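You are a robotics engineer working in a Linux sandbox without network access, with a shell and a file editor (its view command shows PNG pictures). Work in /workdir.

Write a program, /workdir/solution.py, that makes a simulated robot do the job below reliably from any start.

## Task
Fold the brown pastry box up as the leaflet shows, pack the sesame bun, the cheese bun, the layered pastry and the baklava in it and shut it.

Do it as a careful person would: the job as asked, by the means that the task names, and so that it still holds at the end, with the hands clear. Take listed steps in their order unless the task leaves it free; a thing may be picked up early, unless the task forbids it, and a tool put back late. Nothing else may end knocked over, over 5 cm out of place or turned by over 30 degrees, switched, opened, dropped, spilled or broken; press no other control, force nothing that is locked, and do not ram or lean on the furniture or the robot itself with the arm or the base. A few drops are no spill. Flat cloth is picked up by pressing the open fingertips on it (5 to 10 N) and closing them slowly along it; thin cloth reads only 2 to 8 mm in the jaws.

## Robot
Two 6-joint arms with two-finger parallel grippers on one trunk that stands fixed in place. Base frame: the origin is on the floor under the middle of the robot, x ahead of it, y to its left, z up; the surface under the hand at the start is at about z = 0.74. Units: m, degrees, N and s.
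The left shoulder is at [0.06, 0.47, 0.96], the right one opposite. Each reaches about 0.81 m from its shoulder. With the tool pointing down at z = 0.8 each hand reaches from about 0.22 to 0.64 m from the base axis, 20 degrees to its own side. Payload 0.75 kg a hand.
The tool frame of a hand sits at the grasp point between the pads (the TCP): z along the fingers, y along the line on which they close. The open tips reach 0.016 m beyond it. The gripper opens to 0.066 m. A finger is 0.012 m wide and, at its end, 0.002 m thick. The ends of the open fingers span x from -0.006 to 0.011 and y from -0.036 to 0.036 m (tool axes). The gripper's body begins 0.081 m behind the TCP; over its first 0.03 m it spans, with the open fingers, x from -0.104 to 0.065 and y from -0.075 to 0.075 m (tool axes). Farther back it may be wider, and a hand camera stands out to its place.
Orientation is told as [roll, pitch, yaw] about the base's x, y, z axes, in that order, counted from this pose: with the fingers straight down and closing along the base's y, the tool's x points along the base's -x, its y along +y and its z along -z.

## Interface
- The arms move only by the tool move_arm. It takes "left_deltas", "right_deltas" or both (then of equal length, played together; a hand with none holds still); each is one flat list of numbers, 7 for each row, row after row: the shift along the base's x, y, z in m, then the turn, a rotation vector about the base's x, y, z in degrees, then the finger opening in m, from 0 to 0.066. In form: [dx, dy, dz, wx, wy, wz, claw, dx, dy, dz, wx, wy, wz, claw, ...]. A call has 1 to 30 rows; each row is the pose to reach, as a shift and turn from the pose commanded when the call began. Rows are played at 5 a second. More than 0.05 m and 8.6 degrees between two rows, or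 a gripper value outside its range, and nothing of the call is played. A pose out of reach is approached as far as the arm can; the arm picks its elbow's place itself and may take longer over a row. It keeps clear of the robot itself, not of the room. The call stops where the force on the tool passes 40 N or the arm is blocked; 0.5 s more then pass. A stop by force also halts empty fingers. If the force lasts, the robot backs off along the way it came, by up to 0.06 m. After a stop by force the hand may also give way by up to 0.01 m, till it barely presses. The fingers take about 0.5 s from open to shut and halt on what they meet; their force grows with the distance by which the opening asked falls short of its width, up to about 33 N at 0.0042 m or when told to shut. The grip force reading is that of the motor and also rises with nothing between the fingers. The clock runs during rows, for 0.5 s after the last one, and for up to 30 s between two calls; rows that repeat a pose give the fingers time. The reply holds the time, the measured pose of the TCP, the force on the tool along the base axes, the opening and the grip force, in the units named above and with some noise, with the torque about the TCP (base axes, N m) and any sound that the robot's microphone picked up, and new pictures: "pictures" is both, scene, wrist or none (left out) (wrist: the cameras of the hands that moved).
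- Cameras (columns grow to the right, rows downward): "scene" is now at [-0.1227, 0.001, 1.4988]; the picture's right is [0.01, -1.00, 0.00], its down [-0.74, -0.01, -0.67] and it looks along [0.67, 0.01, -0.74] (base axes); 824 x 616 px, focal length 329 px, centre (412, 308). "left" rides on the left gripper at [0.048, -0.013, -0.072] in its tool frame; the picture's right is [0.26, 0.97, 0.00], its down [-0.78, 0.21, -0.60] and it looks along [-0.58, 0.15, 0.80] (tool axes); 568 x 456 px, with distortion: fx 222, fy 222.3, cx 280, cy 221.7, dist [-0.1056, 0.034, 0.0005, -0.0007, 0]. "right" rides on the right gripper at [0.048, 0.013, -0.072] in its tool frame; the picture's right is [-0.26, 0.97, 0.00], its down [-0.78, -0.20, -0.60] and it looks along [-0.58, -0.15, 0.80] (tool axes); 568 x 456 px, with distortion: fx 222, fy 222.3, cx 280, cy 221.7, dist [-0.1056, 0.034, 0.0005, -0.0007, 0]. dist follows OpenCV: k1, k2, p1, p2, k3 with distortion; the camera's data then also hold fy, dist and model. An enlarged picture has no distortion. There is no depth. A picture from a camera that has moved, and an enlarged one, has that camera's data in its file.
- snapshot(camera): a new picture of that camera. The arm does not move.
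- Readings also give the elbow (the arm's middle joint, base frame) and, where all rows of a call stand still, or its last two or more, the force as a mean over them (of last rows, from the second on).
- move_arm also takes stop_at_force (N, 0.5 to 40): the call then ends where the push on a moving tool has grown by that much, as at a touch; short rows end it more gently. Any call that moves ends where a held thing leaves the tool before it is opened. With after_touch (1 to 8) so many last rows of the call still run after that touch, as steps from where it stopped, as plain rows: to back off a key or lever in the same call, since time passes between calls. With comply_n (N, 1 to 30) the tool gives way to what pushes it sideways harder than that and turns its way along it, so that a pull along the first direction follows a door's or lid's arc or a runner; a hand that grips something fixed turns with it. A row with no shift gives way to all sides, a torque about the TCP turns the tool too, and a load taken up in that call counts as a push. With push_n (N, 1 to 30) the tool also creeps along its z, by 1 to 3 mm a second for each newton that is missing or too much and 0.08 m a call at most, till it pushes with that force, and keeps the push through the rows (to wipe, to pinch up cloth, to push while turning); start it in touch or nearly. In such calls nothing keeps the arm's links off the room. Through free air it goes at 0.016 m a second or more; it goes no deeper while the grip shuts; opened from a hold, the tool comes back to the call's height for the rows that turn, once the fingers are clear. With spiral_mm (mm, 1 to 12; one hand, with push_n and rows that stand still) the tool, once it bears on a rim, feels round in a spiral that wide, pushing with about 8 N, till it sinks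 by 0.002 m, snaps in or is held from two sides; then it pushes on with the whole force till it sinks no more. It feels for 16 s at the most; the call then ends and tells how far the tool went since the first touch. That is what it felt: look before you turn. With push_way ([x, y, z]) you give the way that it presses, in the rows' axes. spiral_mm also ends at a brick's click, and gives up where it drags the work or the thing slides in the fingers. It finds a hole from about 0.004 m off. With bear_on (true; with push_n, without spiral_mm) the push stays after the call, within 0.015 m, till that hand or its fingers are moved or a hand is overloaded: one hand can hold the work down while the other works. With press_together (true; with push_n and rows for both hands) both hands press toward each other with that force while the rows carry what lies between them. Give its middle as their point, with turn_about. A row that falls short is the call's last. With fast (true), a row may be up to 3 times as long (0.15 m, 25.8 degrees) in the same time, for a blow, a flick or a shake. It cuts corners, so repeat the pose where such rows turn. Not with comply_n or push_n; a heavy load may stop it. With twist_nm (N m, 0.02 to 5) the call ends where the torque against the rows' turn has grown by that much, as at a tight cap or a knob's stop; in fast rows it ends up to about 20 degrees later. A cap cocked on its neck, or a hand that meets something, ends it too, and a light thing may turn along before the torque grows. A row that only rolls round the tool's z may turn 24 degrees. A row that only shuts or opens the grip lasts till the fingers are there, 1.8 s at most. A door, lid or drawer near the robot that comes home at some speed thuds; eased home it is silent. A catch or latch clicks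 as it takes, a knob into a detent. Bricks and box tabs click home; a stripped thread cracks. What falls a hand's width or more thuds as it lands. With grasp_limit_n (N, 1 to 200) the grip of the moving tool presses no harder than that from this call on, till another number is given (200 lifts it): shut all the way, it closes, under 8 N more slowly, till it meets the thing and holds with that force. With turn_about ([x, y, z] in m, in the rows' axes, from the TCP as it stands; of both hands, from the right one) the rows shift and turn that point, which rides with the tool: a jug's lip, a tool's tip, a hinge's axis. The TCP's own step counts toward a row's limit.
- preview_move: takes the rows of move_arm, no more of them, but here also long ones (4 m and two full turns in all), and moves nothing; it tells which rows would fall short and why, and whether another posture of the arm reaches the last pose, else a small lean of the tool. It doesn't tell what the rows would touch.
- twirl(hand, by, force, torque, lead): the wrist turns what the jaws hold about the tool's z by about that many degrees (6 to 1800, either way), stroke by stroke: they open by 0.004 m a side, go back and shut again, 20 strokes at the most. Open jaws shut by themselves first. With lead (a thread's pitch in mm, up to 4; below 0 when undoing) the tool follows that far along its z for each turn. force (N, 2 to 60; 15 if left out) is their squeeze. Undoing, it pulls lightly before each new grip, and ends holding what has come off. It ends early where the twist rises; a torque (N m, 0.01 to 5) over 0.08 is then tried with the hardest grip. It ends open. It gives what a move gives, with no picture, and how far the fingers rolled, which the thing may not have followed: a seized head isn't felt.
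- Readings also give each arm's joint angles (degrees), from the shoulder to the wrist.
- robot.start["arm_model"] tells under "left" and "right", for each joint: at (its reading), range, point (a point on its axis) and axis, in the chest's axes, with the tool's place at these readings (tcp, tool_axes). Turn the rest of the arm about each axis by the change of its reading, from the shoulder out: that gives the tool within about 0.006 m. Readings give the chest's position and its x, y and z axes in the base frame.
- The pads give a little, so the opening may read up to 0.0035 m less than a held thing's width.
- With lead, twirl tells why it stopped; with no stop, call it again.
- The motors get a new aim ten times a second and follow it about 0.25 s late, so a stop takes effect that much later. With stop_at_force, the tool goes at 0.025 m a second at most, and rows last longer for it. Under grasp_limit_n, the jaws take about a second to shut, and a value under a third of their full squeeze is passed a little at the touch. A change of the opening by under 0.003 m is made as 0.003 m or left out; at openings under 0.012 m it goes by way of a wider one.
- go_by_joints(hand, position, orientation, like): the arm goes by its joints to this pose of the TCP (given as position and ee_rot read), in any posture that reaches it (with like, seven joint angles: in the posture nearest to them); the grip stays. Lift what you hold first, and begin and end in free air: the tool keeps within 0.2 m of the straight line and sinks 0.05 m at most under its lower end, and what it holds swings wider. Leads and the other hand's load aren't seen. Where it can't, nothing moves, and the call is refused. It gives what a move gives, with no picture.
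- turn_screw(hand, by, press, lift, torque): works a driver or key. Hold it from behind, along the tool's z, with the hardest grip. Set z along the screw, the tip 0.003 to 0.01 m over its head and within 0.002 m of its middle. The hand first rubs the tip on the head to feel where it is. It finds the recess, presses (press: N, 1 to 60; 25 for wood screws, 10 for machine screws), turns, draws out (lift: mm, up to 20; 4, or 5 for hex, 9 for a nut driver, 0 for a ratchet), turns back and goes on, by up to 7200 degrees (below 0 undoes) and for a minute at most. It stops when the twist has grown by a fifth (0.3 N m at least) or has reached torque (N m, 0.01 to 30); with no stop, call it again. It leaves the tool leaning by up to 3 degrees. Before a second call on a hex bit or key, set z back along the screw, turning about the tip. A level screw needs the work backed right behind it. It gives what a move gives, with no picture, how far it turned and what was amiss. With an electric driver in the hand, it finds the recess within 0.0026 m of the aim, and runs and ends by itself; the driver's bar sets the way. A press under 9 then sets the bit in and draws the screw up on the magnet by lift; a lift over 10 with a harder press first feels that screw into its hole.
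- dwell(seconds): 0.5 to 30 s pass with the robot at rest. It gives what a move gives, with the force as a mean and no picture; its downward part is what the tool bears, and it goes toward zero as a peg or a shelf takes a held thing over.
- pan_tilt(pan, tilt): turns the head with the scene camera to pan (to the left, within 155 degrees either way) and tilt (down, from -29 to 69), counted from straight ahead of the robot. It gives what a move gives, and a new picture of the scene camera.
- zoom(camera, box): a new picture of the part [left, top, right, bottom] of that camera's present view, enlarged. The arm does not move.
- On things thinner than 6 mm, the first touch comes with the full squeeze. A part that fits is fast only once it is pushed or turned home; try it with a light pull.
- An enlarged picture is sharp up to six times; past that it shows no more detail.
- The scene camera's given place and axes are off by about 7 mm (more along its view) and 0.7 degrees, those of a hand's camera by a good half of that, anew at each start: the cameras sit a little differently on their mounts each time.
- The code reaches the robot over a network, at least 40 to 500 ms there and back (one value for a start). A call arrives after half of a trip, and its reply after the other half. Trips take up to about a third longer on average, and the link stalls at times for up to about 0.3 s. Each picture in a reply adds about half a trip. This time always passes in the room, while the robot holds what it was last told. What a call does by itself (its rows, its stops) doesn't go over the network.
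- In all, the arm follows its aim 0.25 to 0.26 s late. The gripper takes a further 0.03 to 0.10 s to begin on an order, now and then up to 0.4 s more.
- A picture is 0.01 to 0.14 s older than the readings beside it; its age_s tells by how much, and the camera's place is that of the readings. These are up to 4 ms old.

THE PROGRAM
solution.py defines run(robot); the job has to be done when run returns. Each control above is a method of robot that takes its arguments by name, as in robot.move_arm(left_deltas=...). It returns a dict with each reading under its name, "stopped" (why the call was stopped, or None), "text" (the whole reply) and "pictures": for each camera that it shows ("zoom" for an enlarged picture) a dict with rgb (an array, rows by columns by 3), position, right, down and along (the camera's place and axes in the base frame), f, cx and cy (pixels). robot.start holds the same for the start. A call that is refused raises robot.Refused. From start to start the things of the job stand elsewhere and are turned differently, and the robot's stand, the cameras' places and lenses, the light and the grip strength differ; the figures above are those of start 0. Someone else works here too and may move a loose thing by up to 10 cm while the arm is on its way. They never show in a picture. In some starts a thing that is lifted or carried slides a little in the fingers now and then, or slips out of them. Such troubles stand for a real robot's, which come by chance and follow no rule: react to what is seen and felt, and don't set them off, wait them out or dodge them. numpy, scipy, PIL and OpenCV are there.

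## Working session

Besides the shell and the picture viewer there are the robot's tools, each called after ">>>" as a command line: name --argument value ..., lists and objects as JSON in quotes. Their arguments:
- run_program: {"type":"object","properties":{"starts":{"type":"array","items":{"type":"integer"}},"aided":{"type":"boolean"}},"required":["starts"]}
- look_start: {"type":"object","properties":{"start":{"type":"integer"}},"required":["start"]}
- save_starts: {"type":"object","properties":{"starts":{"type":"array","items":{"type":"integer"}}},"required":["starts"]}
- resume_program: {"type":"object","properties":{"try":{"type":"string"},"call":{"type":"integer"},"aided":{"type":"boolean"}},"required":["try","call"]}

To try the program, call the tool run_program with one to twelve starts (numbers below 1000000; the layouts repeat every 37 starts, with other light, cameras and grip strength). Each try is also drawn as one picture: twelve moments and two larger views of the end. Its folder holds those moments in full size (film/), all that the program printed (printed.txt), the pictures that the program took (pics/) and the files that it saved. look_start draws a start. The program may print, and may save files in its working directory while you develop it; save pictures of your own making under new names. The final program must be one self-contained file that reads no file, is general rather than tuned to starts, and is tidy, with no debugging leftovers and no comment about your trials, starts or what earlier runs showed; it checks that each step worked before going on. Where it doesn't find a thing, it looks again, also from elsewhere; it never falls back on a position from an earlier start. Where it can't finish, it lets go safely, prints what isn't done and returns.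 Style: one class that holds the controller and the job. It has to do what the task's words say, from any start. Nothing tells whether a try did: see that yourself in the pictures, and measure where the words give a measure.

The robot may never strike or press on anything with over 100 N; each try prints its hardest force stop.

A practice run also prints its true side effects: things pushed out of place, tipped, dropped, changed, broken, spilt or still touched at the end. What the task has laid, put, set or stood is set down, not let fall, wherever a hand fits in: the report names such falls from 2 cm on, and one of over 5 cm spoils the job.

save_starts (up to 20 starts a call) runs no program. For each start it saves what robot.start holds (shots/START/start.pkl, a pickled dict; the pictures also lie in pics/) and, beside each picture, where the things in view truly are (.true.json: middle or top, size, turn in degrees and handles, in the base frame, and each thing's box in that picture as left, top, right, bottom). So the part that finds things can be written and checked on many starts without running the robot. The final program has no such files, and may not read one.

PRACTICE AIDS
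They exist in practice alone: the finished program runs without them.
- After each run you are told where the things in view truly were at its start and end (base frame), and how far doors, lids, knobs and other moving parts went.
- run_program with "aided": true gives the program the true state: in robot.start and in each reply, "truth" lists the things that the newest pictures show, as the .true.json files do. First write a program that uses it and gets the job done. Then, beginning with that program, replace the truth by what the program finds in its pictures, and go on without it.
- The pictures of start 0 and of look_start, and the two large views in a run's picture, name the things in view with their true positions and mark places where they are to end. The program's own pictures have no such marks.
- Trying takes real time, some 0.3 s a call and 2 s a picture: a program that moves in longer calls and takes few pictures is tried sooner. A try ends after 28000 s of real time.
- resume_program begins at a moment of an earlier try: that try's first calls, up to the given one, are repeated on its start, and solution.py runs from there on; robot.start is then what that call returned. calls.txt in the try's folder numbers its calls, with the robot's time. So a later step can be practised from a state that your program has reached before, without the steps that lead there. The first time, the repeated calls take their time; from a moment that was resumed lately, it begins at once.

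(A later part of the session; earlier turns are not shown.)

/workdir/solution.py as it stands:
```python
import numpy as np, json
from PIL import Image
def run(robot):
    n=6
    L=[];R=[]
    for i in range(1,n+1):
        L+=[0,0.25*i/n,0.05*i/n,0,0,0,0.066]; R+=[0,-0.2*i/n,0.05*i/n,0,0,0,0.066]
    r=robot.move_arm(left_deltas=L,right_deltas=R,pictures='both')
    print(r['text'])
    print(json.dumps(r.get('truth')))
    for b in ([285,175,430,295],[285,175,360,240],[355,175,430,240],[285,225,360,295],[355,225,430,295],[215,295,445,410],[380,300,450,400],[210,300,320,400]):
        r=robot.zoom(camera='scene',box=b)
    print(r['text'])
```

View /workdir/runs/002_start0/pics/002_zoom.png

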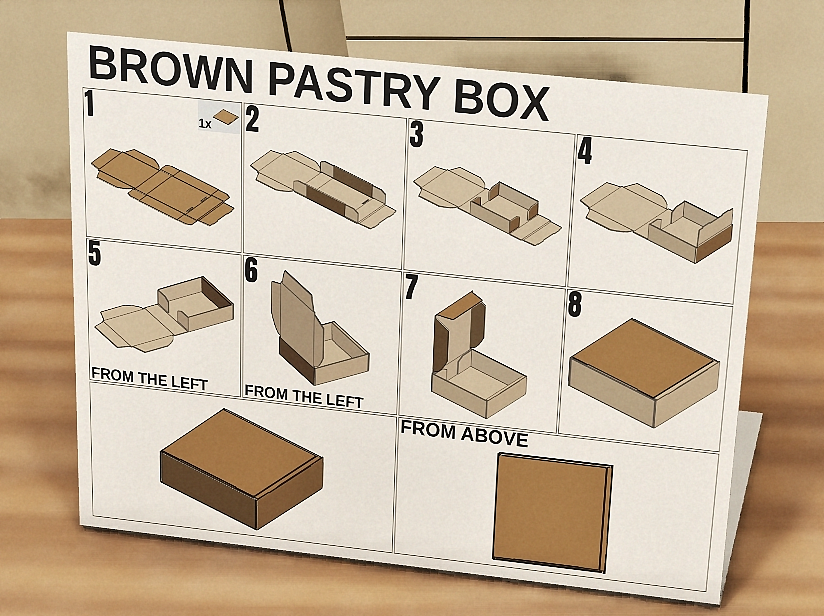

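View /workdir/runs/002_start0/pics/007_zoom.png

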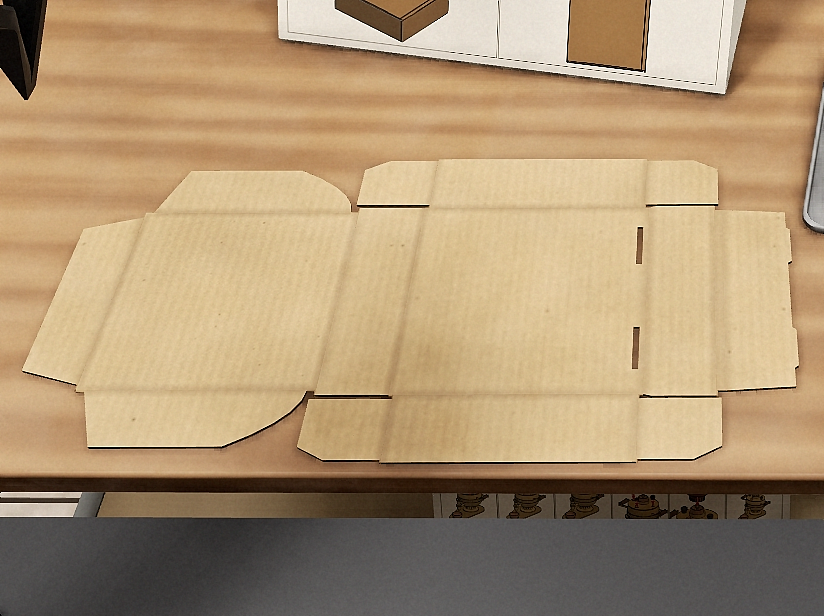

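View /workdir/runs/002_start0/film.png

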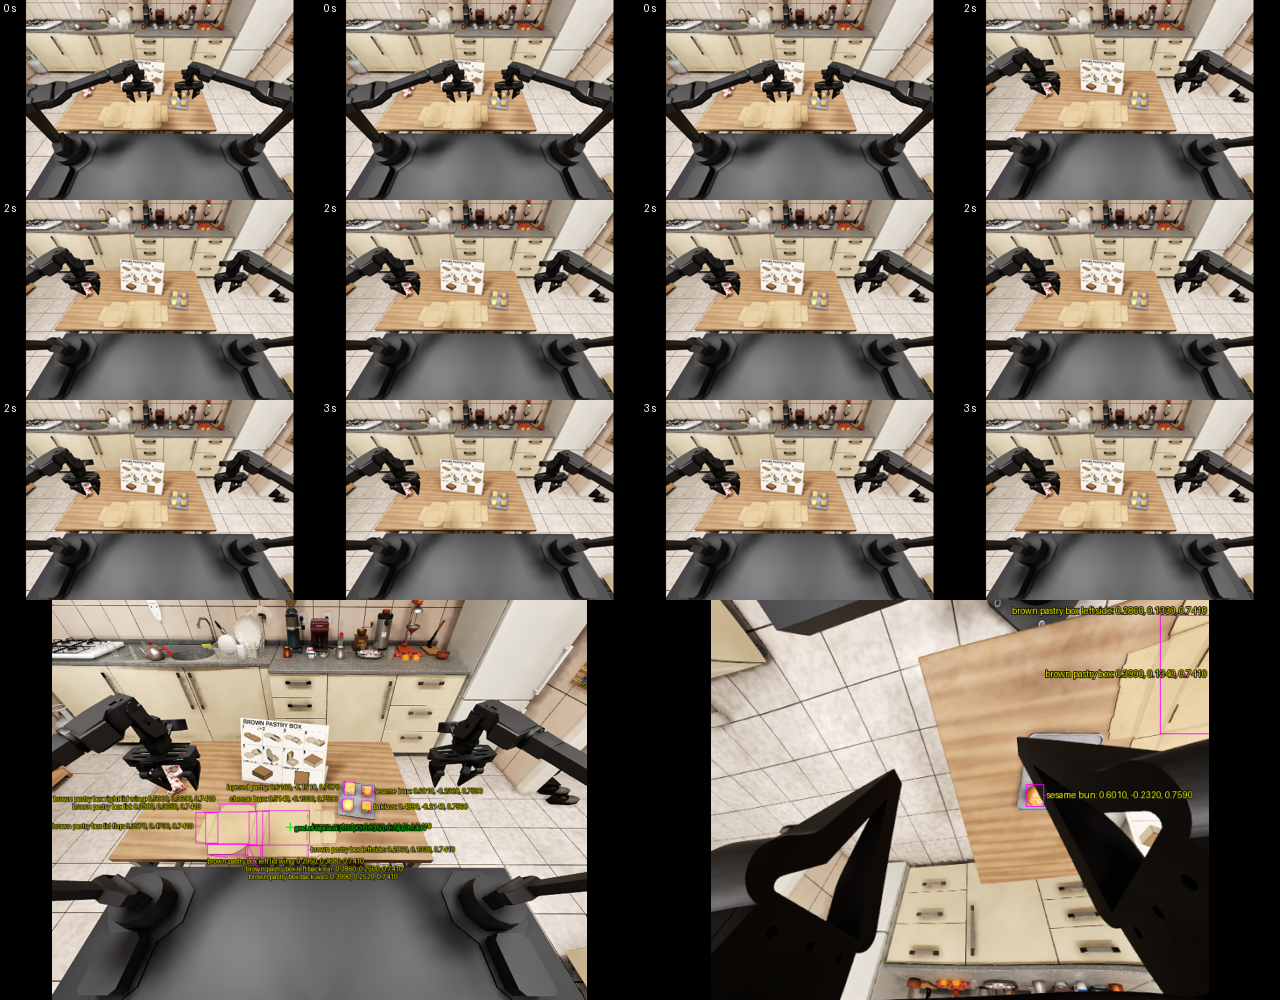

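```bash
cd /workdir; python3 - <<'E'
from PIL import Image
ims=[Image.open(f'runs/002_start0/pics/00{i}_zoom.png') for i in (3,4,5,6)]
print([i.size for i in ims])
W=Image.new('RGB',(1648,1232))
for k,im in enumerate(ims): W.paste(im,((k%2)*824,(k//2)*616))
W.save('m.png')
E
```

```text
[(824, 616), (824, 616), (824, 616), (824, 616)]
```

View /workdir/m.png

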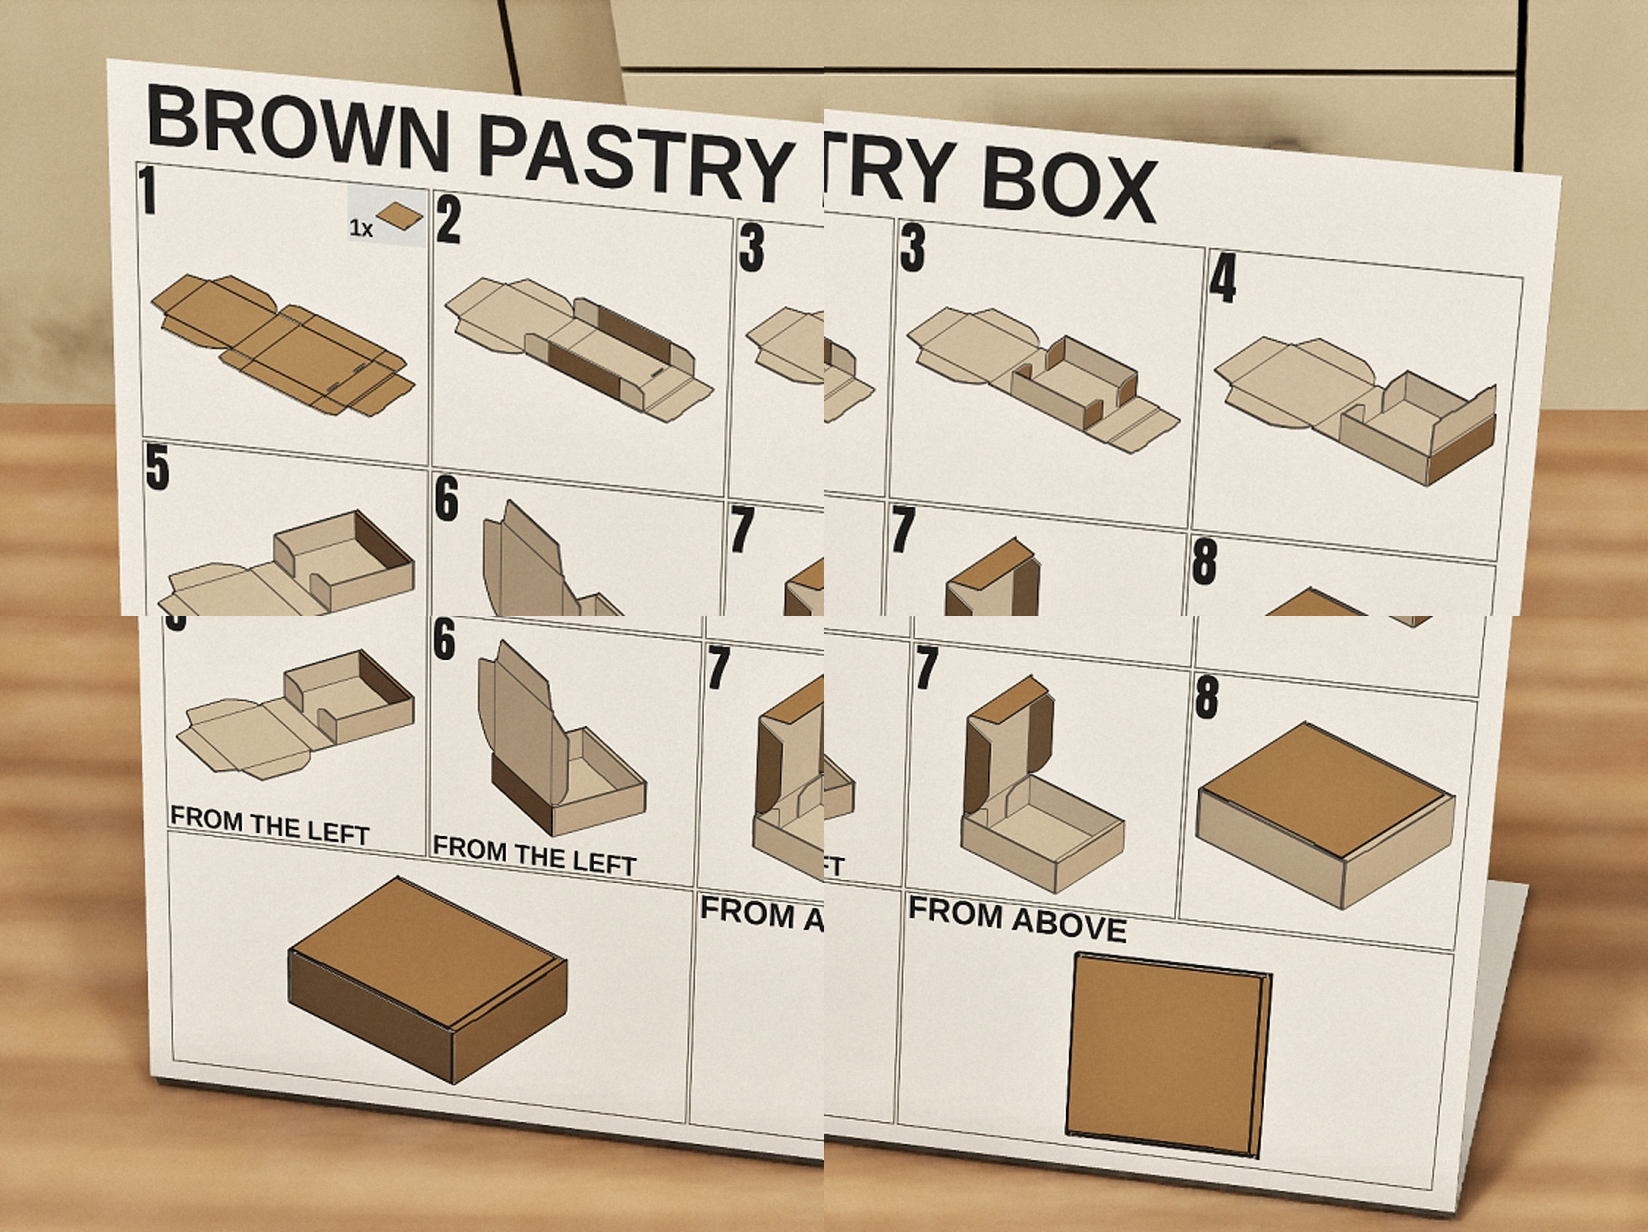

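```bash
cd /workdir
mkdir -p ex; cat > lib0.py <<'E'
import numpy as np, json, time
from scipy.spatial.transform import Rotation as Rot
R0=np.diag([-1.,1.,-1.])
def rpy2R(r): return Rot.from_euler('xyz',r,degrees=True).as_matrix()@R0
def R2rpy(R): return Rot.from_matrix(R@R0.T).as_euler('xyz',degrees=True)
def rv(v): return Rot.from_rotvec(np.radians(v)).as_matrix()
def unit(v):
    v=np.asarray(v,float); return v/np.linalg.norm(v)
def frame(z,y):
    z=unit(z); y=np.asarray(y,float); y=unit(y-z*(y@z)); return np.column_stack([np.cross(y,z),y,z])
np.set_printoptions(precision=4,suppress=True,linewidth=200)
class B:
    def __init__(s,robot):
        s.r=robot; s.last=robot.start; s.T={}
        s.p={h:np.array(s.last[h+'_position']) for h in ('left','right')}
        s.R={h:rpy2R(s.last[h+'_ee_rot']) for h in ('left','right')}
        s.g={h:s.last[h+'_grip_width'] for h in ('left','right')}
        s.note(robot.start); s.n=0
    def note(s,r):
        if 'left_position' in r or 'right_position' in r: s.last={**s.last,**r}
        for t in r.get('truth') or []: s.T[t['name'].replace('brown pastry box ','')]=t
        return r
    def pos(s,h): return np.array(s.last[h+'_position'])
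    def rot(s,h): return rpy2R(s.last[h+'_ee_rot'])
    def F(s,h): return np.array(s.last[h+'_ft_force'])
    def go(s,step=0.03,ang=7,hold=0,**kw):
        W={h:kw.pop(h) for h in ('left','right') if h in kw}
        for h in W:
            if isinstance(W[h],tuple): W[h]=[W[h]]
        K=max(len(w) for w in W.values()); rows={h:[] for h in W}
        cur={h:(s.p[h],s.R[h],s.g[h]) for h in W}
        for k in range(K):
            nxt={};n=1
            for h in W:
                w=W[h][min(k,len(W[h])-1)]; w=tuple(w)+(None,)*(3-len(w))
                nxt[h]=tuple(c if x is None else x for c,x in zip(cur[h],w))
                n=max(n,int(np.ceil(np.linalg.norm(np.array(nxt[h][0])-cur[h][0])/step-1e-9)),int(np.ceil(np.degrees(Rot.from_matrix(nxt[h][1]@cur[h][1].T).magnitude())/ang-1e-9)))
            for h in W:
                a,b=cur[h],nxt[h]; v=Rot.from_matrix(b[1]@a[1].T).as_rotvec(degrees=True)
                for i in range(1,n+1):
                    t=i/n; rows[h].append((np.array(a[0])*(1-t)+np.array(b[0])*t,rv(v*t)@a[1],a[2]*(1-t)+b[2]*t))
            cur=nxt
        for h in W: rows[h]+=[rows[h][-1]]*hold
        N=len(next(iter(rows.values()))); pics=kw.pop('pictures',None)
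        for i in range(0,N,30):
            a={}
            for h in W:
                a[h+'_deltas']=[float(x) for p,R,g in rows[h][i:i+30] for x in [*(p-s.p[h]),*Rot.from_matrix(R@s.R[h].T).as_rotvec(degrees=True),min(0.066,max(0,g))]]
            if pics and i+30>=N: a['pictures']=pics
            r=s.note(s.r.move_arm(**a,**kw)); s.n+=1
            for h in W: s.p[h],s.R[h],s.g[h]=rows[h][i:i+30][-1]
            if r['stopped']:
                print('STOPPED',r['stopped'])
                for h in W: s.p[h],s.R[h]=s.pos(h),s.rot(h)
                break
        return r
    def show(s,tag='',hs=('left','right')):
        for h in hs:
            print(f'[{s.n}]',tag,h[0],'p',s.pos(h),'err',np.round((s.pos(h)-s.p[h])*1000,1),'rerr',np.round(Rot.from_matrix(s.rot(h)@s.R[h].T).as_rotvec(degrees=True),1),'F',s.F(h),'g',s.last[h+'_grip_width'],'q',s.last[h+'_joint angles'])
    def snap(s,cam='scene'):
        s.n+=1; return s.note(s.r.snapshot(camera=cam))
    def zoomat(s,P,w,cam=None):
        c=cam or s.r.start['pictures']['scene']
        d=np.array(P)-c['position']; z=d@c['along']
        u=c['cx']+c['f']*(d@c['right'])/z; v=c['cy']+c['f']*(d@c['down'])/z; a=c['f']*w/z/2
        s.n+=1
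        return s.note(s.r.zoom(camera='scene',box=[int(u-a),int(v-a*.75),int(u+a),int(v+a*.75)]))
    def angles(s):
        b=s.T.get('brown pastry box',{})
        print('   box',b.get('centre'),b.get('yaw'),b.get('tilt'),{k:t['now'] for k,t in s.T.items() if 'now' in t and abs(t['now'])>0.4})
E
cat > mk.sh <<'E'
#!/bin/bash
cat lib0.py ex/$1.py > solution.py
E
chmod +x mk.sh
cat > ex/a1.py <<'E'
def run(robot):
    b=B(robot)
    b.go(right=([0.3,-0.35,1.05],),left=([0.3,0.2,1.05],))
    cam=robot.start['pictures']['scene']
    al=np.array(cam['along']); up=-np.array(cam['down'])
    P=np.array([0.3,0.05,1.0])
    # tool across the view
    for z,y,g in [([0,-1,0],al,0.066),([0,-1,0],up,0.066),([0,-1,0],up,0.0),([0,-1,0],-al,0.0),([0,-1,0],-up,0.03)]:
        r=b.go(left=(P,frame(z,y),g),hold=3); b.show('',['left']); print(frame(z,y))
        b.zoomat(P+[0,0.07,0],0.30)
    b.zoomat(P+[0,0.02,0],0.12)
    r=b.go(left=([0.38,0.1,0.86],R0,0.0),pictures='wrist',hold=3); print(r['text'])
    r=b.go(left=([0.38,0.1,0.86],R0,0.066),pictures='wrist',hold=3)
    r=robot.zoom(camera='left',box=[150,100,430,310])
E
./mk.sh a1
```

```text
(no output)
```

>>> run_program --starts '[0]' --aided true

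```text
start 0: the program ran to its end; ended at 20 s after 15 calls; force stops 0; side effects: none; picture: runs/003_start0/film.png
truly, at the start (base frame, m): brown pastry box middle [0.399, 0.134, 0.741], turned 0.0 degrees; sesame bun middle [0.601, -0.232, 0.759], turned 80.0 degrees; brown pastry box inside top [0.399, 0.135, 0.743], turned 0.0 degrees; cheese bun middle [0.514, -0.133, 0.759], turned 80.0 degrees; layered pastry middle [0.616, -0.151, 0.757], turned 80.0 degrees; baklava middle [0.499, -0.214, 0.756], turned 80.0 degrees; brown pastry box left side middle [0.286, 0.133, 0.741], turned to 0.0 degrees (shut 90.0, open 0.0); brown pastry box inner wall middle [0.401, -0.044, 0.741], turned to -0.0 degrees (shut 90.0, open 0.0); brown pastry box left front ear middle [0.287, 0.015, 0.741], turned to -0.0 degrees (shut 90.0, open 0.0); brown pastry box wall top middle [0.401, -0.014, 0.741], turned to -0.0 degrees (shut 90.0, open 0.0); brown pastry box front wall middle [0.4, 0.015, 0.741], turned to -0.0 degrees (shut 90.0, open 0.0); brown pastry box left back ear middle [0.286, 0.25, 0.741], turned to 0.0 degrees (shut 90.0, open 0.0); pastry pan middle [0.558, -0.183, 0.744], turned 80.0 degrees; brown pastry box back wall middle [0.399, 0.252, 0.741], turned to -0.0 degrees (shut 90.0, open 0.0); brown pastry box right front ear middle [0.513, 0.017, 0.741], turned to -0.0 degrees (shut 90.0, open 0.0); brown pastry box right side middle [0.513, 0.135, 0.741], turned to 0.0 degrees (shut 90.0, open 0.0)
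truly, at the end (base frame, m): brown pastry box middle [0.399, 0.134, 0.741], turned 0.0 degrees; sesame bun middle [0.601, -0.232, 0.759], turned 80.0 degrees; brown pastry box inside top [0.399, 0.135, 0.743], turned 0.0 degrees; cheese bun middle [0.514, -0.133, 0.759], turned 80.0 degrees; layered pastry middle [0.616, -0.151, 0.757], turned 80.0 degrees; baklava middle [0.499, -0.214, 0.756], turned 80.0 degrees; brown pastry box front wall middle [0.4, 0.015, 0.741], turned to -0.0 degrees (shut 90.0, open 0.0); brown pastry box left side middle [0.286, 0.133, 0.741], turned to 0.0 degrees (shut 90.0, open 0.0); brown pastry box wall top middle [0.401, -0.014, 0.741], turned to -0.0 degrees (shut 90.0, open 0.0); brown pastry box left front ear middle [0.287, 0.015, 0.741], turned to -0.0 degrees (shut 90.0, open 0.0); brown pastry box right side middle [0.513, 0.135, 0.741], turned to 0.0 degrees (shut 90.0, open 0.0); brown pastry box inner wall middle [0.401, -0.044, 0.741], turned to -0.0 degrees (shut 90.0, open 0.0); brown pastry box back wall middle [0.399, 0.252, 0.741], turned to -0.0 degrees (shut 90.0, open 0.0); brown pastry box right front ear middle [0.513, 0.017, 0.741], turned to -0.0 degrees (shut 90.0, open 0.0); brown pastry box left back ear middle [0.286, 0.25, 0.741], turned to 0.0 degrees (shut 90.0, open 0.0); brown pastry box right back ear middle [0.512, 0.252, 0.741], turned to 0.0 degrees (shut 90.0, open 0.0)
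truly, parts that move: brown pastry box left side turns from 90 (shut) to 0 (open) degrees: 0 at the start, 0 to 0 on the way, 0 at the end; brown pastry box inner wall turns from 90 (shut) to 0 (open) degrees: -0 at the start, -0 to -0 on the way, -0 at the end; brown pastry box left front ear turns from 90 (shut) to 0 (open) degrees: -0 at the start, -0 to -0 on the way, -0 at the end; brown pastry box wall top turns from 90 (shut) to 0 (open) degrees: -0 at the start, -0 to -0 on the way, -0 at the end; brown pastry box front wall turns from 90 (shut) to 0 (open) degrees: -0 at the start, -0 to -0 on the way, -0 at the end; brown pastry box left back ear turns from 90 (shut) to 0 (open) degrees: 0 at the start, 0 to 0 on the way, 0 at the end; brown pastry box back wall turns from 90 (shut) to 0 (open) degrees: -0 at the start, -0 to -0 on the way, -0 at the end; brown pastry box right front ear turns from 90 (shut) to 0 (open) degrees: -0 at the start, -0 to -0 on the way, -0 at the end
[2]  l p [0.3    0.0534 0.9998] err [ 0.   3.4 -0.2] rerr [0.  1.3 0. ] F [-1.9  2.6  1.3] g 0.066 q [42.1, 15.1, 0.0, 126.1, 125.2, 65.2, -100.0]
[[-0.743   0.6692  0.    ]
 [-0.      0.     -1.    ]
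 [-0.6692 -0.743   0.    ]]
[4]  l p [0.2967 0.0506 0.9949] err [-3.3  0.6 -5.1] rerr [ 2.1 14.6 -1.7] F [-1.2  0.3 -1.9] g 0.066 q [42.1, 15.4, 0.0, 125.1, 122.1, 64.1, -174.8]
[[ 0.6692  0.743   0.    ]
 [ 0.      0.     -1.    ]
 [-0.743   0.6692  0.    ]]
[6]  l p [0.2974 0.0504 0.9958] err [-2.6  0.4 -4.2] rerr [ 2.  14.  -1.6] F [-0.5  0.9 -1.3] g 0.0 q [42.1, 15.4, 0.0, 125.0, 122.2, 64.1, -175.4]
[[ 0.6692  0.743   0.    ]
 [ 0.      0.     -1.    ]
 [-0.743   0.6692  0.    ]]
[8]  l p [0.2969 0.0498 0.9963] err [-3.1 -0.2 -3.7] rerr [  3.2 103.6   0.1] F [-1.1  0.1 -0.9] g 0.0 q [42.1, 15.4, 0.0, 124.8, 121.8, 64.1, -175.4]
[[ 0.743  -0.6692  0.    ]
 [ 0.      0.     -1.    ]
 [ 0.6692  0.743   0.    ]]
[10]  l p [0.298  0.0501 0.9973] err [-2.   0.1 -2.7] rerr [  -3.  -166.8   -3.2] F [-1.6  0.4 -2.5] g 0.0021 q [41.9, 15.4, 0.0, 124.5, 121.1, 64.1, -175.4]
[[-0.6692 -0.743   0.    ]
 [ 0.      0.     -1.    ]
 [ 0.743  -0.6692  0.    ]]
t: 17.9
left_position: [0.3797, 0.1049, 0.8632]
left_ee_rot: [-3.2, -1.2, -168.7]
left_ft_force: [-2.9, 3.8, -0.2]
left_mean force: [-2.92, 3.99, 0.44]
left_torque: [-0.06, 0.0, -0.07]
left_grip_width: 0.0
left_gripper_force: 26.0
left_joint angles: [49.0, 34.3, 0.0, 77.5, -0.6, 71.5, -119.5]
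left_elbow: [0.203, 0.305, 1.1741]
right_position: [0.2998, -0.3489, 1.0526]
right_ee_rot: [-0.3, 0.8, 0.1]
right_ft_force: [0.8, 0.4, 0.5]
right_mean force: [1.53, 1.05, 0.78]
right_torque: [0.02, -0.03, -0.03]
right_grip_width: 0.066
right_gripper_force: 0.0
right_joint angles: [26.7, -16.4, 0.0, 108.8, 0.1, 88.6, 26.5]
right_elbow: [0.035, -0.4819, 1.265]
left joints allow a turn about the tool's z of: [50.0, -290.0]
chest position: [0.0002, -0.0, 0.96]
chest axes: [[1.0, 0.0, 0.0], [0.0, 1.0, 0.0], [0.0, 0.0, 1.0]]
head pan, tilt: [0.7, 48.0]
```

```bash
cd /workdir; cat > mont.py <<'E'
import sys
from PIL import Image
# usage: mont.py cols width files...
cols=int(sys.argv[1]); w=int(sys.argv[2]); fs=sys.argv[3:]
h=w*3//4
W=Image.new('RGB',(cols*w,-(-len(fs)//cols)*h))
for k,f in enumerate(fs):
    im=Image.open(f); im.thumbnail((w,h),Image.LANCZOS) if im.size[0]>w or im.size[1]>h else None
    W.paste(im,((k%cols)*w,(k//cols)*h))
W.save('/workdir/m.png')
E
ls runs/003_start0/pics; cd runs/003_start0/pics; python3 /workdir/mont.py 2 824 001_zoom.png 002_zoom.png 003_zoom.png 006_zoom.png
```

```text
000_left.json
000_left.png
000_right.json
000_right.png
000_scene.json
000_scene.png
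004_zoom.json
004_zoom.png
006_zoom.json
006_zoom.png
008_zoom.json
008_zoom.png
011_zoom.json
011_zoom.png
013_zoom.json
013_zoom.png
014_zoom.json
014_zoom.png
015_left.json
015_left.png
017_left.json
017_left.png
018_zoom.json
018_zoom.pngTraceback (most recent call last):
  File "/workdir/mont.py", line 8, in <module>
    im=Image.open(f); im.thumbnail((w,h),Image.LANCZOS) if im.size[0]>w or im.size[1]>h else None
    fp = builtins.open(filename, "rb")
FileNotFoundError: [Errno 2] No such file or directory: '001_zoom.png'
```

View /workdir/m.png

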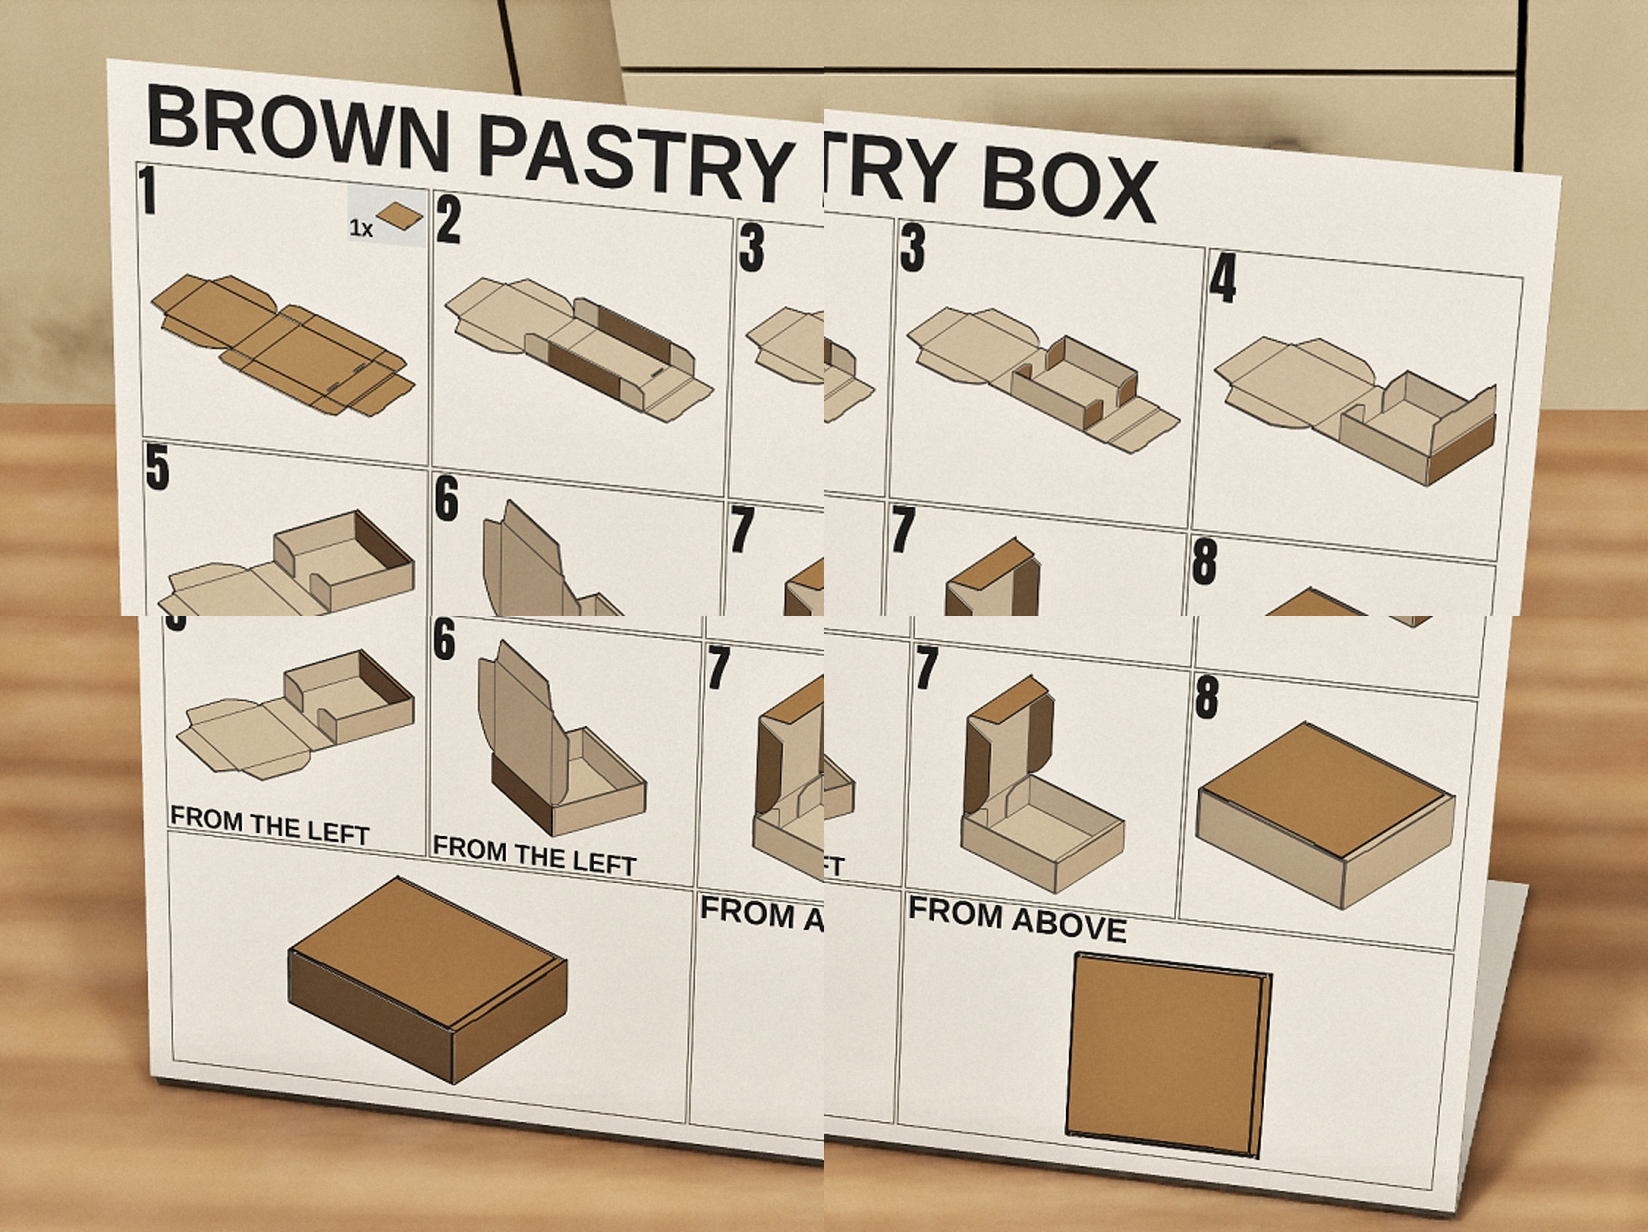

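```bash
cd /workdir/runs/003_start0/pics; cat ../calls.txt; python3 /workdir/mont.py 2 824 004_zoom.png 006_zoom.png 008_zoom.png 014_zoom.png
```

```text
1 2.0 s move_arm
2 6.2 s move_arm
3 6.3 s zoom
4 9.3 s move_arm
5 9.4 s zoom
6 11.2 s move_arm
7 11.3 s zoom
8 12.1 s move_arm
9 12.2 s zoom
10 13.5 s move_arm
11 13.6 s zoom
12 13.7 s zoom
13 17.9 s move_arm
14 20.2 s move_arm
15 20.3 s zoom
```

View /workdir/m.png

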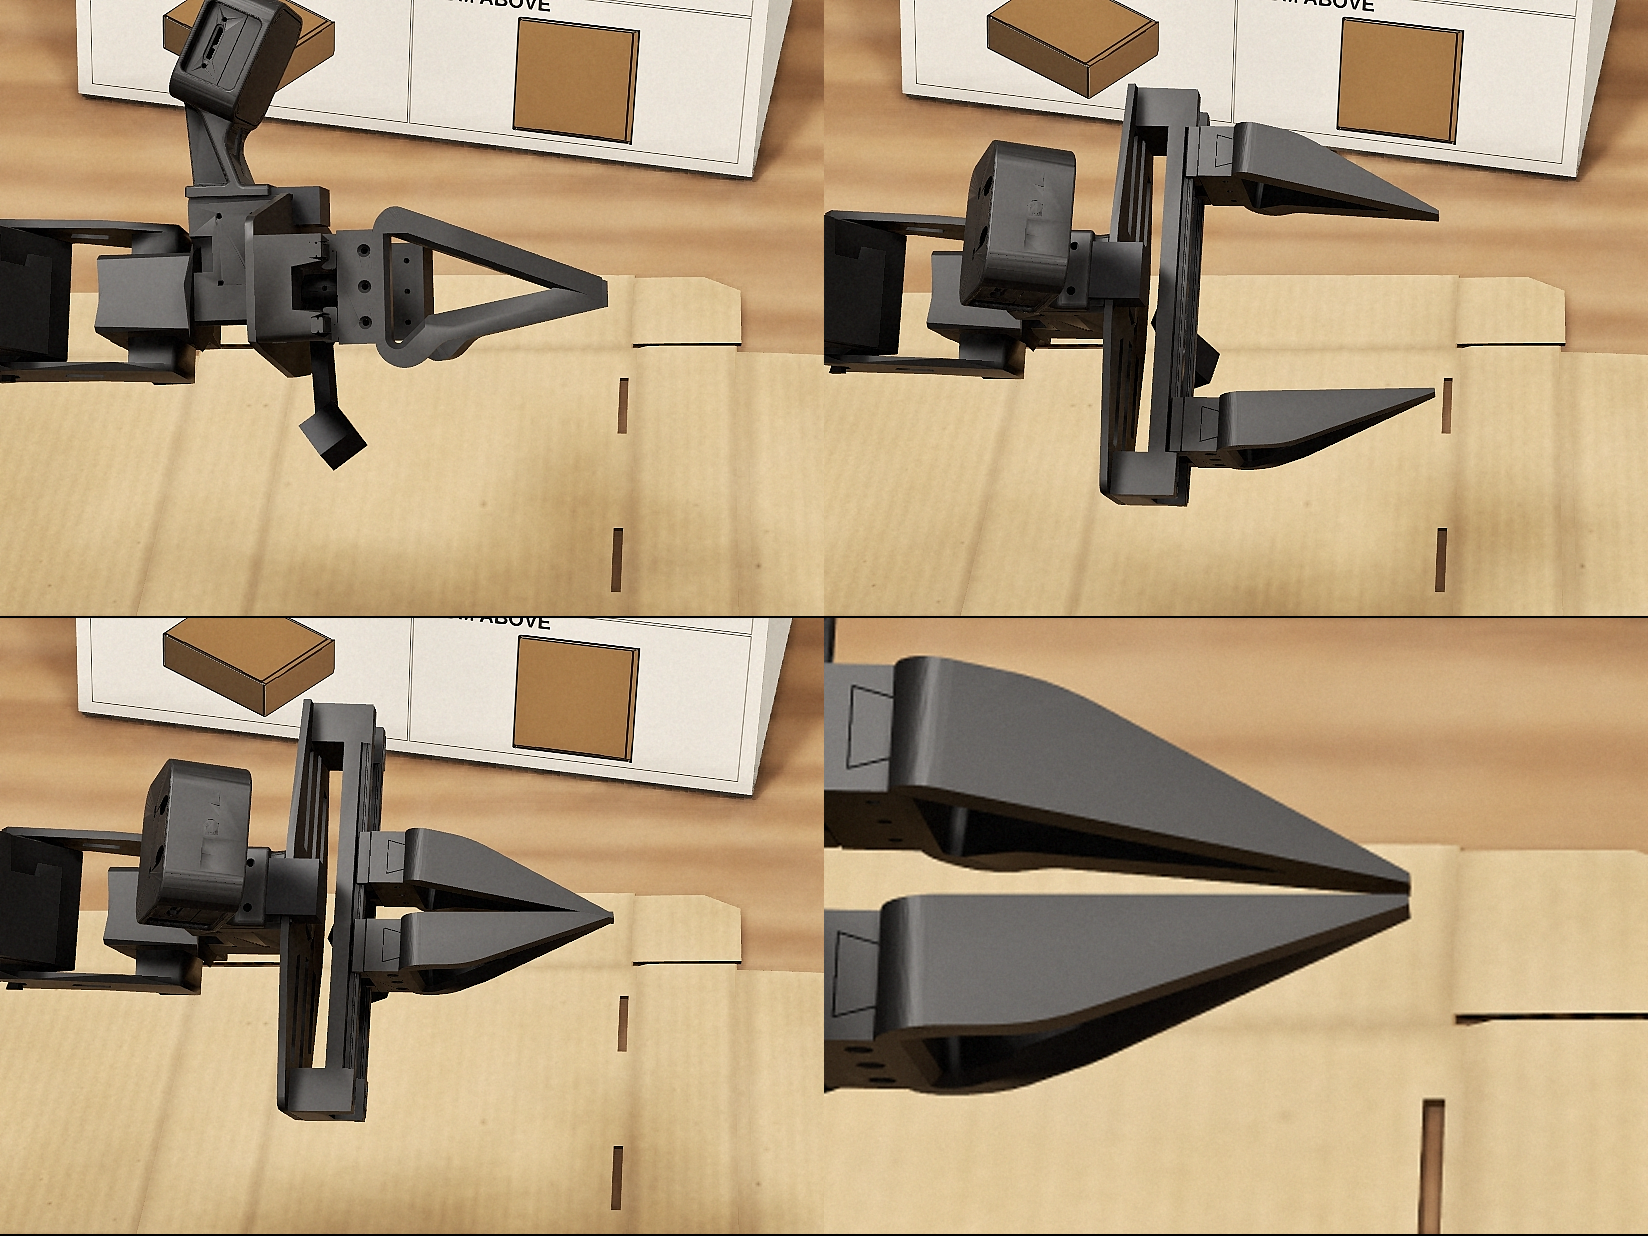

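```bash
cd /workdir
cat > ex/a2.py <<'E'
def run(robot):
    b=B(robot)
    Rl=frame([0,0,-1],[0,1,0])
    Rr=frame([0.5,0.2,-1],[1,0,0])
    b.go(left=([0.36,0.19,0.80],Rl,0.0),right=([0.27,-0.05,0.90],frame([0.3,0.2,-1],[0,1,0]),0.066),hold=3); b.show()
    r=robot.preview_move(right_deltas=[0,0.5,0,0,0,0,0.066]); print(r)
    b.go(left=([0.36,0.19,0.775],),hold=3); b.show('',['left'])
    for z in np.arange(0.770,0.735,-0.004):
        b.go(left=([0.36,0.19,z],),hold=3); b.show('%.3f'%z,['left'])
    b.zoomat([0.36,0.19,0.75],0.3)
    b.snap('left')
    for z in np.arange(0.742,0.775,0.004):
        b.go(left=([0.36,0.19,z],),hold=3); b.show('%.3f'%z,['left'])
    r=b.go(left=([0.36,0.19,0.74],),stop_at_force=5); print(r['text'])
    r=robot.preview_move(left_deltas=[0,0,0,0,0,0,0.0]); print(r)
    r=b.note(robot.move_arm(left_deltas=[0,0,0,0,0,0,0]*3)); b.show('',['left'])
    r=b.note(robot.move_arm(left_deltas=[0,0,0,0,0,0,0]*8,push_n=10,bear_on=True)); print(r['text'])
    r=b.note(robot.dwell(seconds=1)); b.show('',['left'])
E
./mk.sh a2
```

```text
(no output)
```

>>> run_program --starts '[0]'

```text
start 0: the program ran to its end; ended at 37 s after 28 calls; force stops 0; side effects: pastry box is still touched; picture: runs/004_start0/film.png
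truly, at the start (base frame, m): brown pastry box middle [0.399, 0.134, 0.741], turned 0.0 degrees; sesame bun middle [0.601, -0.232, 0.759], turned 80.0 degrees; brown pastry box inside top [0.399, 0.135, 0.743], turned 0.0 degrees; cheese bun middle [0.514, -0.133, 0.759], turned 80.0 degrees; layered pastry middle [0.616, -0.151, 0.757], turned 80.0 degrees; baklava middle [0.499, -0.214, 0.756], turned 80.0 degrees; brown pastry box left side middle [0.286, 0.133, 0.741], turned to 0.0 degrees (shut 90.0, open 0.0); brown pastry box inner wall middle [0.401, -0.044, 0.741], turned to -0.0 degrees (shut 90.0, open 0.0); brown pastry box left front ear middle [0.287, 0.015, 0.741], turned to -0.0 degrees (shut 90.0, open 0.0); brown pastry box wall top middle [0.401, -0.014, 0.741], turned to -0.0 degrees (shut 90.0, open 0.0); brown pastry box front wall middle [0.4, 0.015, 0.741], turned to -0.0 degrees (shut 90.0, open 0.0); brown pastry box left back ear middle [0.286, 0.25, 0.741], turned to 0.0 degrees (shut 90.0, open 0.0); pastry pan middle [0.558, -0.183, 0.744], turned 80.0 degrees; brown pastry box back wall middle [0.399, 0.252, 0.741], turned to -0.0 degrees (shut 90.0, open 0.0); brown pastry box right front ear middle [0.513, 0.017, 0.741], turned to -0.0 degrees (shut 90.0, open 0.0); brown pastry box right side middle [0.513, 0.135, 0.741], turned to 0.0 degrees (shut 90.0, open 0.0)
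truly, at the end (base frame, m): brown pastry box middle [0.4, 0.133, 0.741], turned 0.0 degrees; sesame bun middle [0.601, -0.232, 0.759], turned 80.0 degrees; brown pastry box inside top [0.4, 0.135, 0.743], turned 0.0 degrees; cheese bun middle [0.514, -0.133, 0.759], turned 80.0 degrees; layered pastry middle [0.616, -0.151, 0.757], turned 80.0 degrees; baklava middle [0.499, -0.214, 0.756], turned 80.0 degrees; brown pastry box back wall middle [0.399, 0.251, 0.741], turned to 0.0 degrees (shut 90.0, open 0.0); brown pastry box left side middle [0.287, 0.132, 0.742], turned to 0.0 degrees (shut 90.0, open 0.0); brown pastry box left back ear middle [0.286, 0.25, 0.742], turned to 0.0 degrees (shut 90.0, open 0.0); brown pastry box right side middle [0.513, 0.134, 0.742], turned to 0.0 degrees (shut 90.0, open 0.0); brown pastry box right back ear middle [0.512, 0.251, 0.742], turned to 0.0 degrees (shut 90.0, open 0.0); brown pastry box left front ear middle [0.288, 0.015, 0.742], turned to 0.0 degrees (shut 90.0, open 0.0); brown pastry box front wall middle [0.401, 0.015, 0.742], turned to 0.0 degrees (shut 90.0, open 0.0); brown pastry box lid middle [0.399, 0.364, 0.742], turned to -0.0 degrees (shut 90.0, open 0.0); brown pastry box left lid wing middle [0.296, 0.367, 0.742], turned to 0.0 degrees (shut 90.0, open 0.0); brown pastry box inner wall middle [0.401, -0.045, 0.742], turned to -0.0 degrees (shut 90.0, open 0.0)
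truly, parts that move: brown pastry box left side turns from 90 (shut) to 0 (open) degrees: 0 at the start, 0 to 0 on the way, 0 at the end; brown pastry box inner wall turns from 90 (shut) to 0 (open) degrees: -0 at the start, -0 to -0 on the way, -0 at the end; brown pastry box left front ear turns from 90 (shut) to 0 (open) degrees: -0 at the start, -0 to -0 on the way, 0 at the end; brown pastry box wall top turns from 90 (shut) to 0 (open) degrees: -0 at the start, -0 to -0 on the way, -0 at the end; brown pastry box front wall turns from 90 (shut) to 0 (open) degrees: -0 at the start, -0 to -0 on the way, 0 at the end; brown pastry box left back ear turns from 90 (shut) to 0 (open) degrees: 0 at the start, 0 to 0 on the way, 0 at the end; brown pastry box back wall turns from 90 (shut) to 0 (open) degrees: -0 at the start, -0 to -0 on the way, 0 at the end; brown pastry box right front ear turns from 90 (shut) to 0 (open) degrees: -0 at the start, -0 to -0 on the way, -0 at the end
[0.3539 0.1943 0.7692] err [-6.1  4.3 -4.8] rerr [-0.   0.9  0.1] F [ 1.4 -1.7 -2.8] g 0.0 q [42.8, 30.1, 0.0, 107.2, 0.9, 43.3, 42.2]
STOPPED stopped in row 2 (left hand): the force on the tool changed by as much as was asked; the commanded pose now lies on the row's line, as far along as the tool got
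t: 31.6
left_position: [0.3563, 0.1929, 0.7574]
left_ee_rot: [-0.5, 0.3, 0.1]
left_ft_force: [-1.4, 1.5, 0.5]
left_torque: [-0.01, -0.02, 0.04]
left_grip_width: 0.0
left_gripper_force: 22.5
left_joint angles: [42.8, 31.8, 0.0, 107.2, 0.9, 40.9, 42.2]
left_elbow: [0.2132, 0.3279, 1.1842]
right_position: [0.2692, -0.0538, 0.8992]
right_ee_rot: [10.5, -17.1, 0.1]
right_ft_force: [-0.6, -2.0, 0.5]
right_torque: [0.01, -0.01, 0.03]
right_grip_width: 0.066
right_gripper_force: 0.2
right_joint angles: [68.3, 17.0, 0.0, 101.3, -16.0, 46.4, 76.0]
right_elbow: [0.114, -0.3351, 1.2289]
left joints allow a turn about the tool's z of: [210.0, -130.0]
chest position: [0.0002, -0.0, 0.96]
chest axes: [[1.0, 0.0, 0.0], [0.0, 1.0, 0.0], [0.0, 0.0, 1.0]]
head pan, tilt: [0.7, 48.0]
stopped in row 2 (left hand): the force on the tool changed by as much as was asked; the commanded pose now lies on the row's line, as far along as the tool got
{'stopped': None, 'text': 'every row is in reach', 'every row is in reach': '', 'pictures': {}}
[23]  l p [0.3563 0.1929 0.7574] err [0. 0. 0.] rerr [0. 0. 0.] F [ 0.6 -0.8  0.6] g 0.0 q [42.8, 31.8, 0.0, 107.2, 0.9, 40.9, 42.2]
t: 35.0
left_position: [0.3573, 0.1918, 0.7574]
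left_ee_rot: [-0.8, 0.0, 0.2]
left_ft_force: [-1.9, 1.7, 8.0]
left_mean force: [-2.78, 2.72, 11.21]
left_still pressing with: 10
left_torque: [-0.03, 0.06, 0.0]
left_grip_width: 0.0
left_gripper_force: 23.0
left_joint angles: [42.8, 31.8, 0.0, 107.2, 0.9, 40.5, 42.2]
left_elbow: [0.2132, 0.3279, 1.1842]
right_position: [0.2693, -0.0536, 0.8994]
right_ee_rot: [10.5, -17.1, 0.1]
right_ft_force: [-0.5, -1.6, 0.7]
right_mean force: [-0.29, -1.4, -0.35]
right_torque: [0.03, -0.01, 0.02]
right_grip_width: 0.066
right_gripper_force: 0.0
right_joint angles: [68.3, 17.0, 0.0, 101.3, -16.0, 46.4, 76.0]
right_elbow: [0.114, -0.3351, 1.2289]
left joints allow a turn about the tool's z of: [210.0, -130.0]
chest position: [0.0001, -0.0, 0.96]
chest axes: [[1.0, 0.0, 0.0001], [0.0, 1.0, 0.0], [-0.0001, 0.0, 1.0]]
head pan, tilt: [0.7, 48.0]
[23]  l p [0.3575 0.1918 0.7574] err [ 1.2 -1.1  0. ] rerr [-0.3 -0.3  0.1] F [-3.2  3.  14.1] g 0.0 q [42.8, 31.8, 0.0, 107.2, 0.9, 40.4, 42.2]
```

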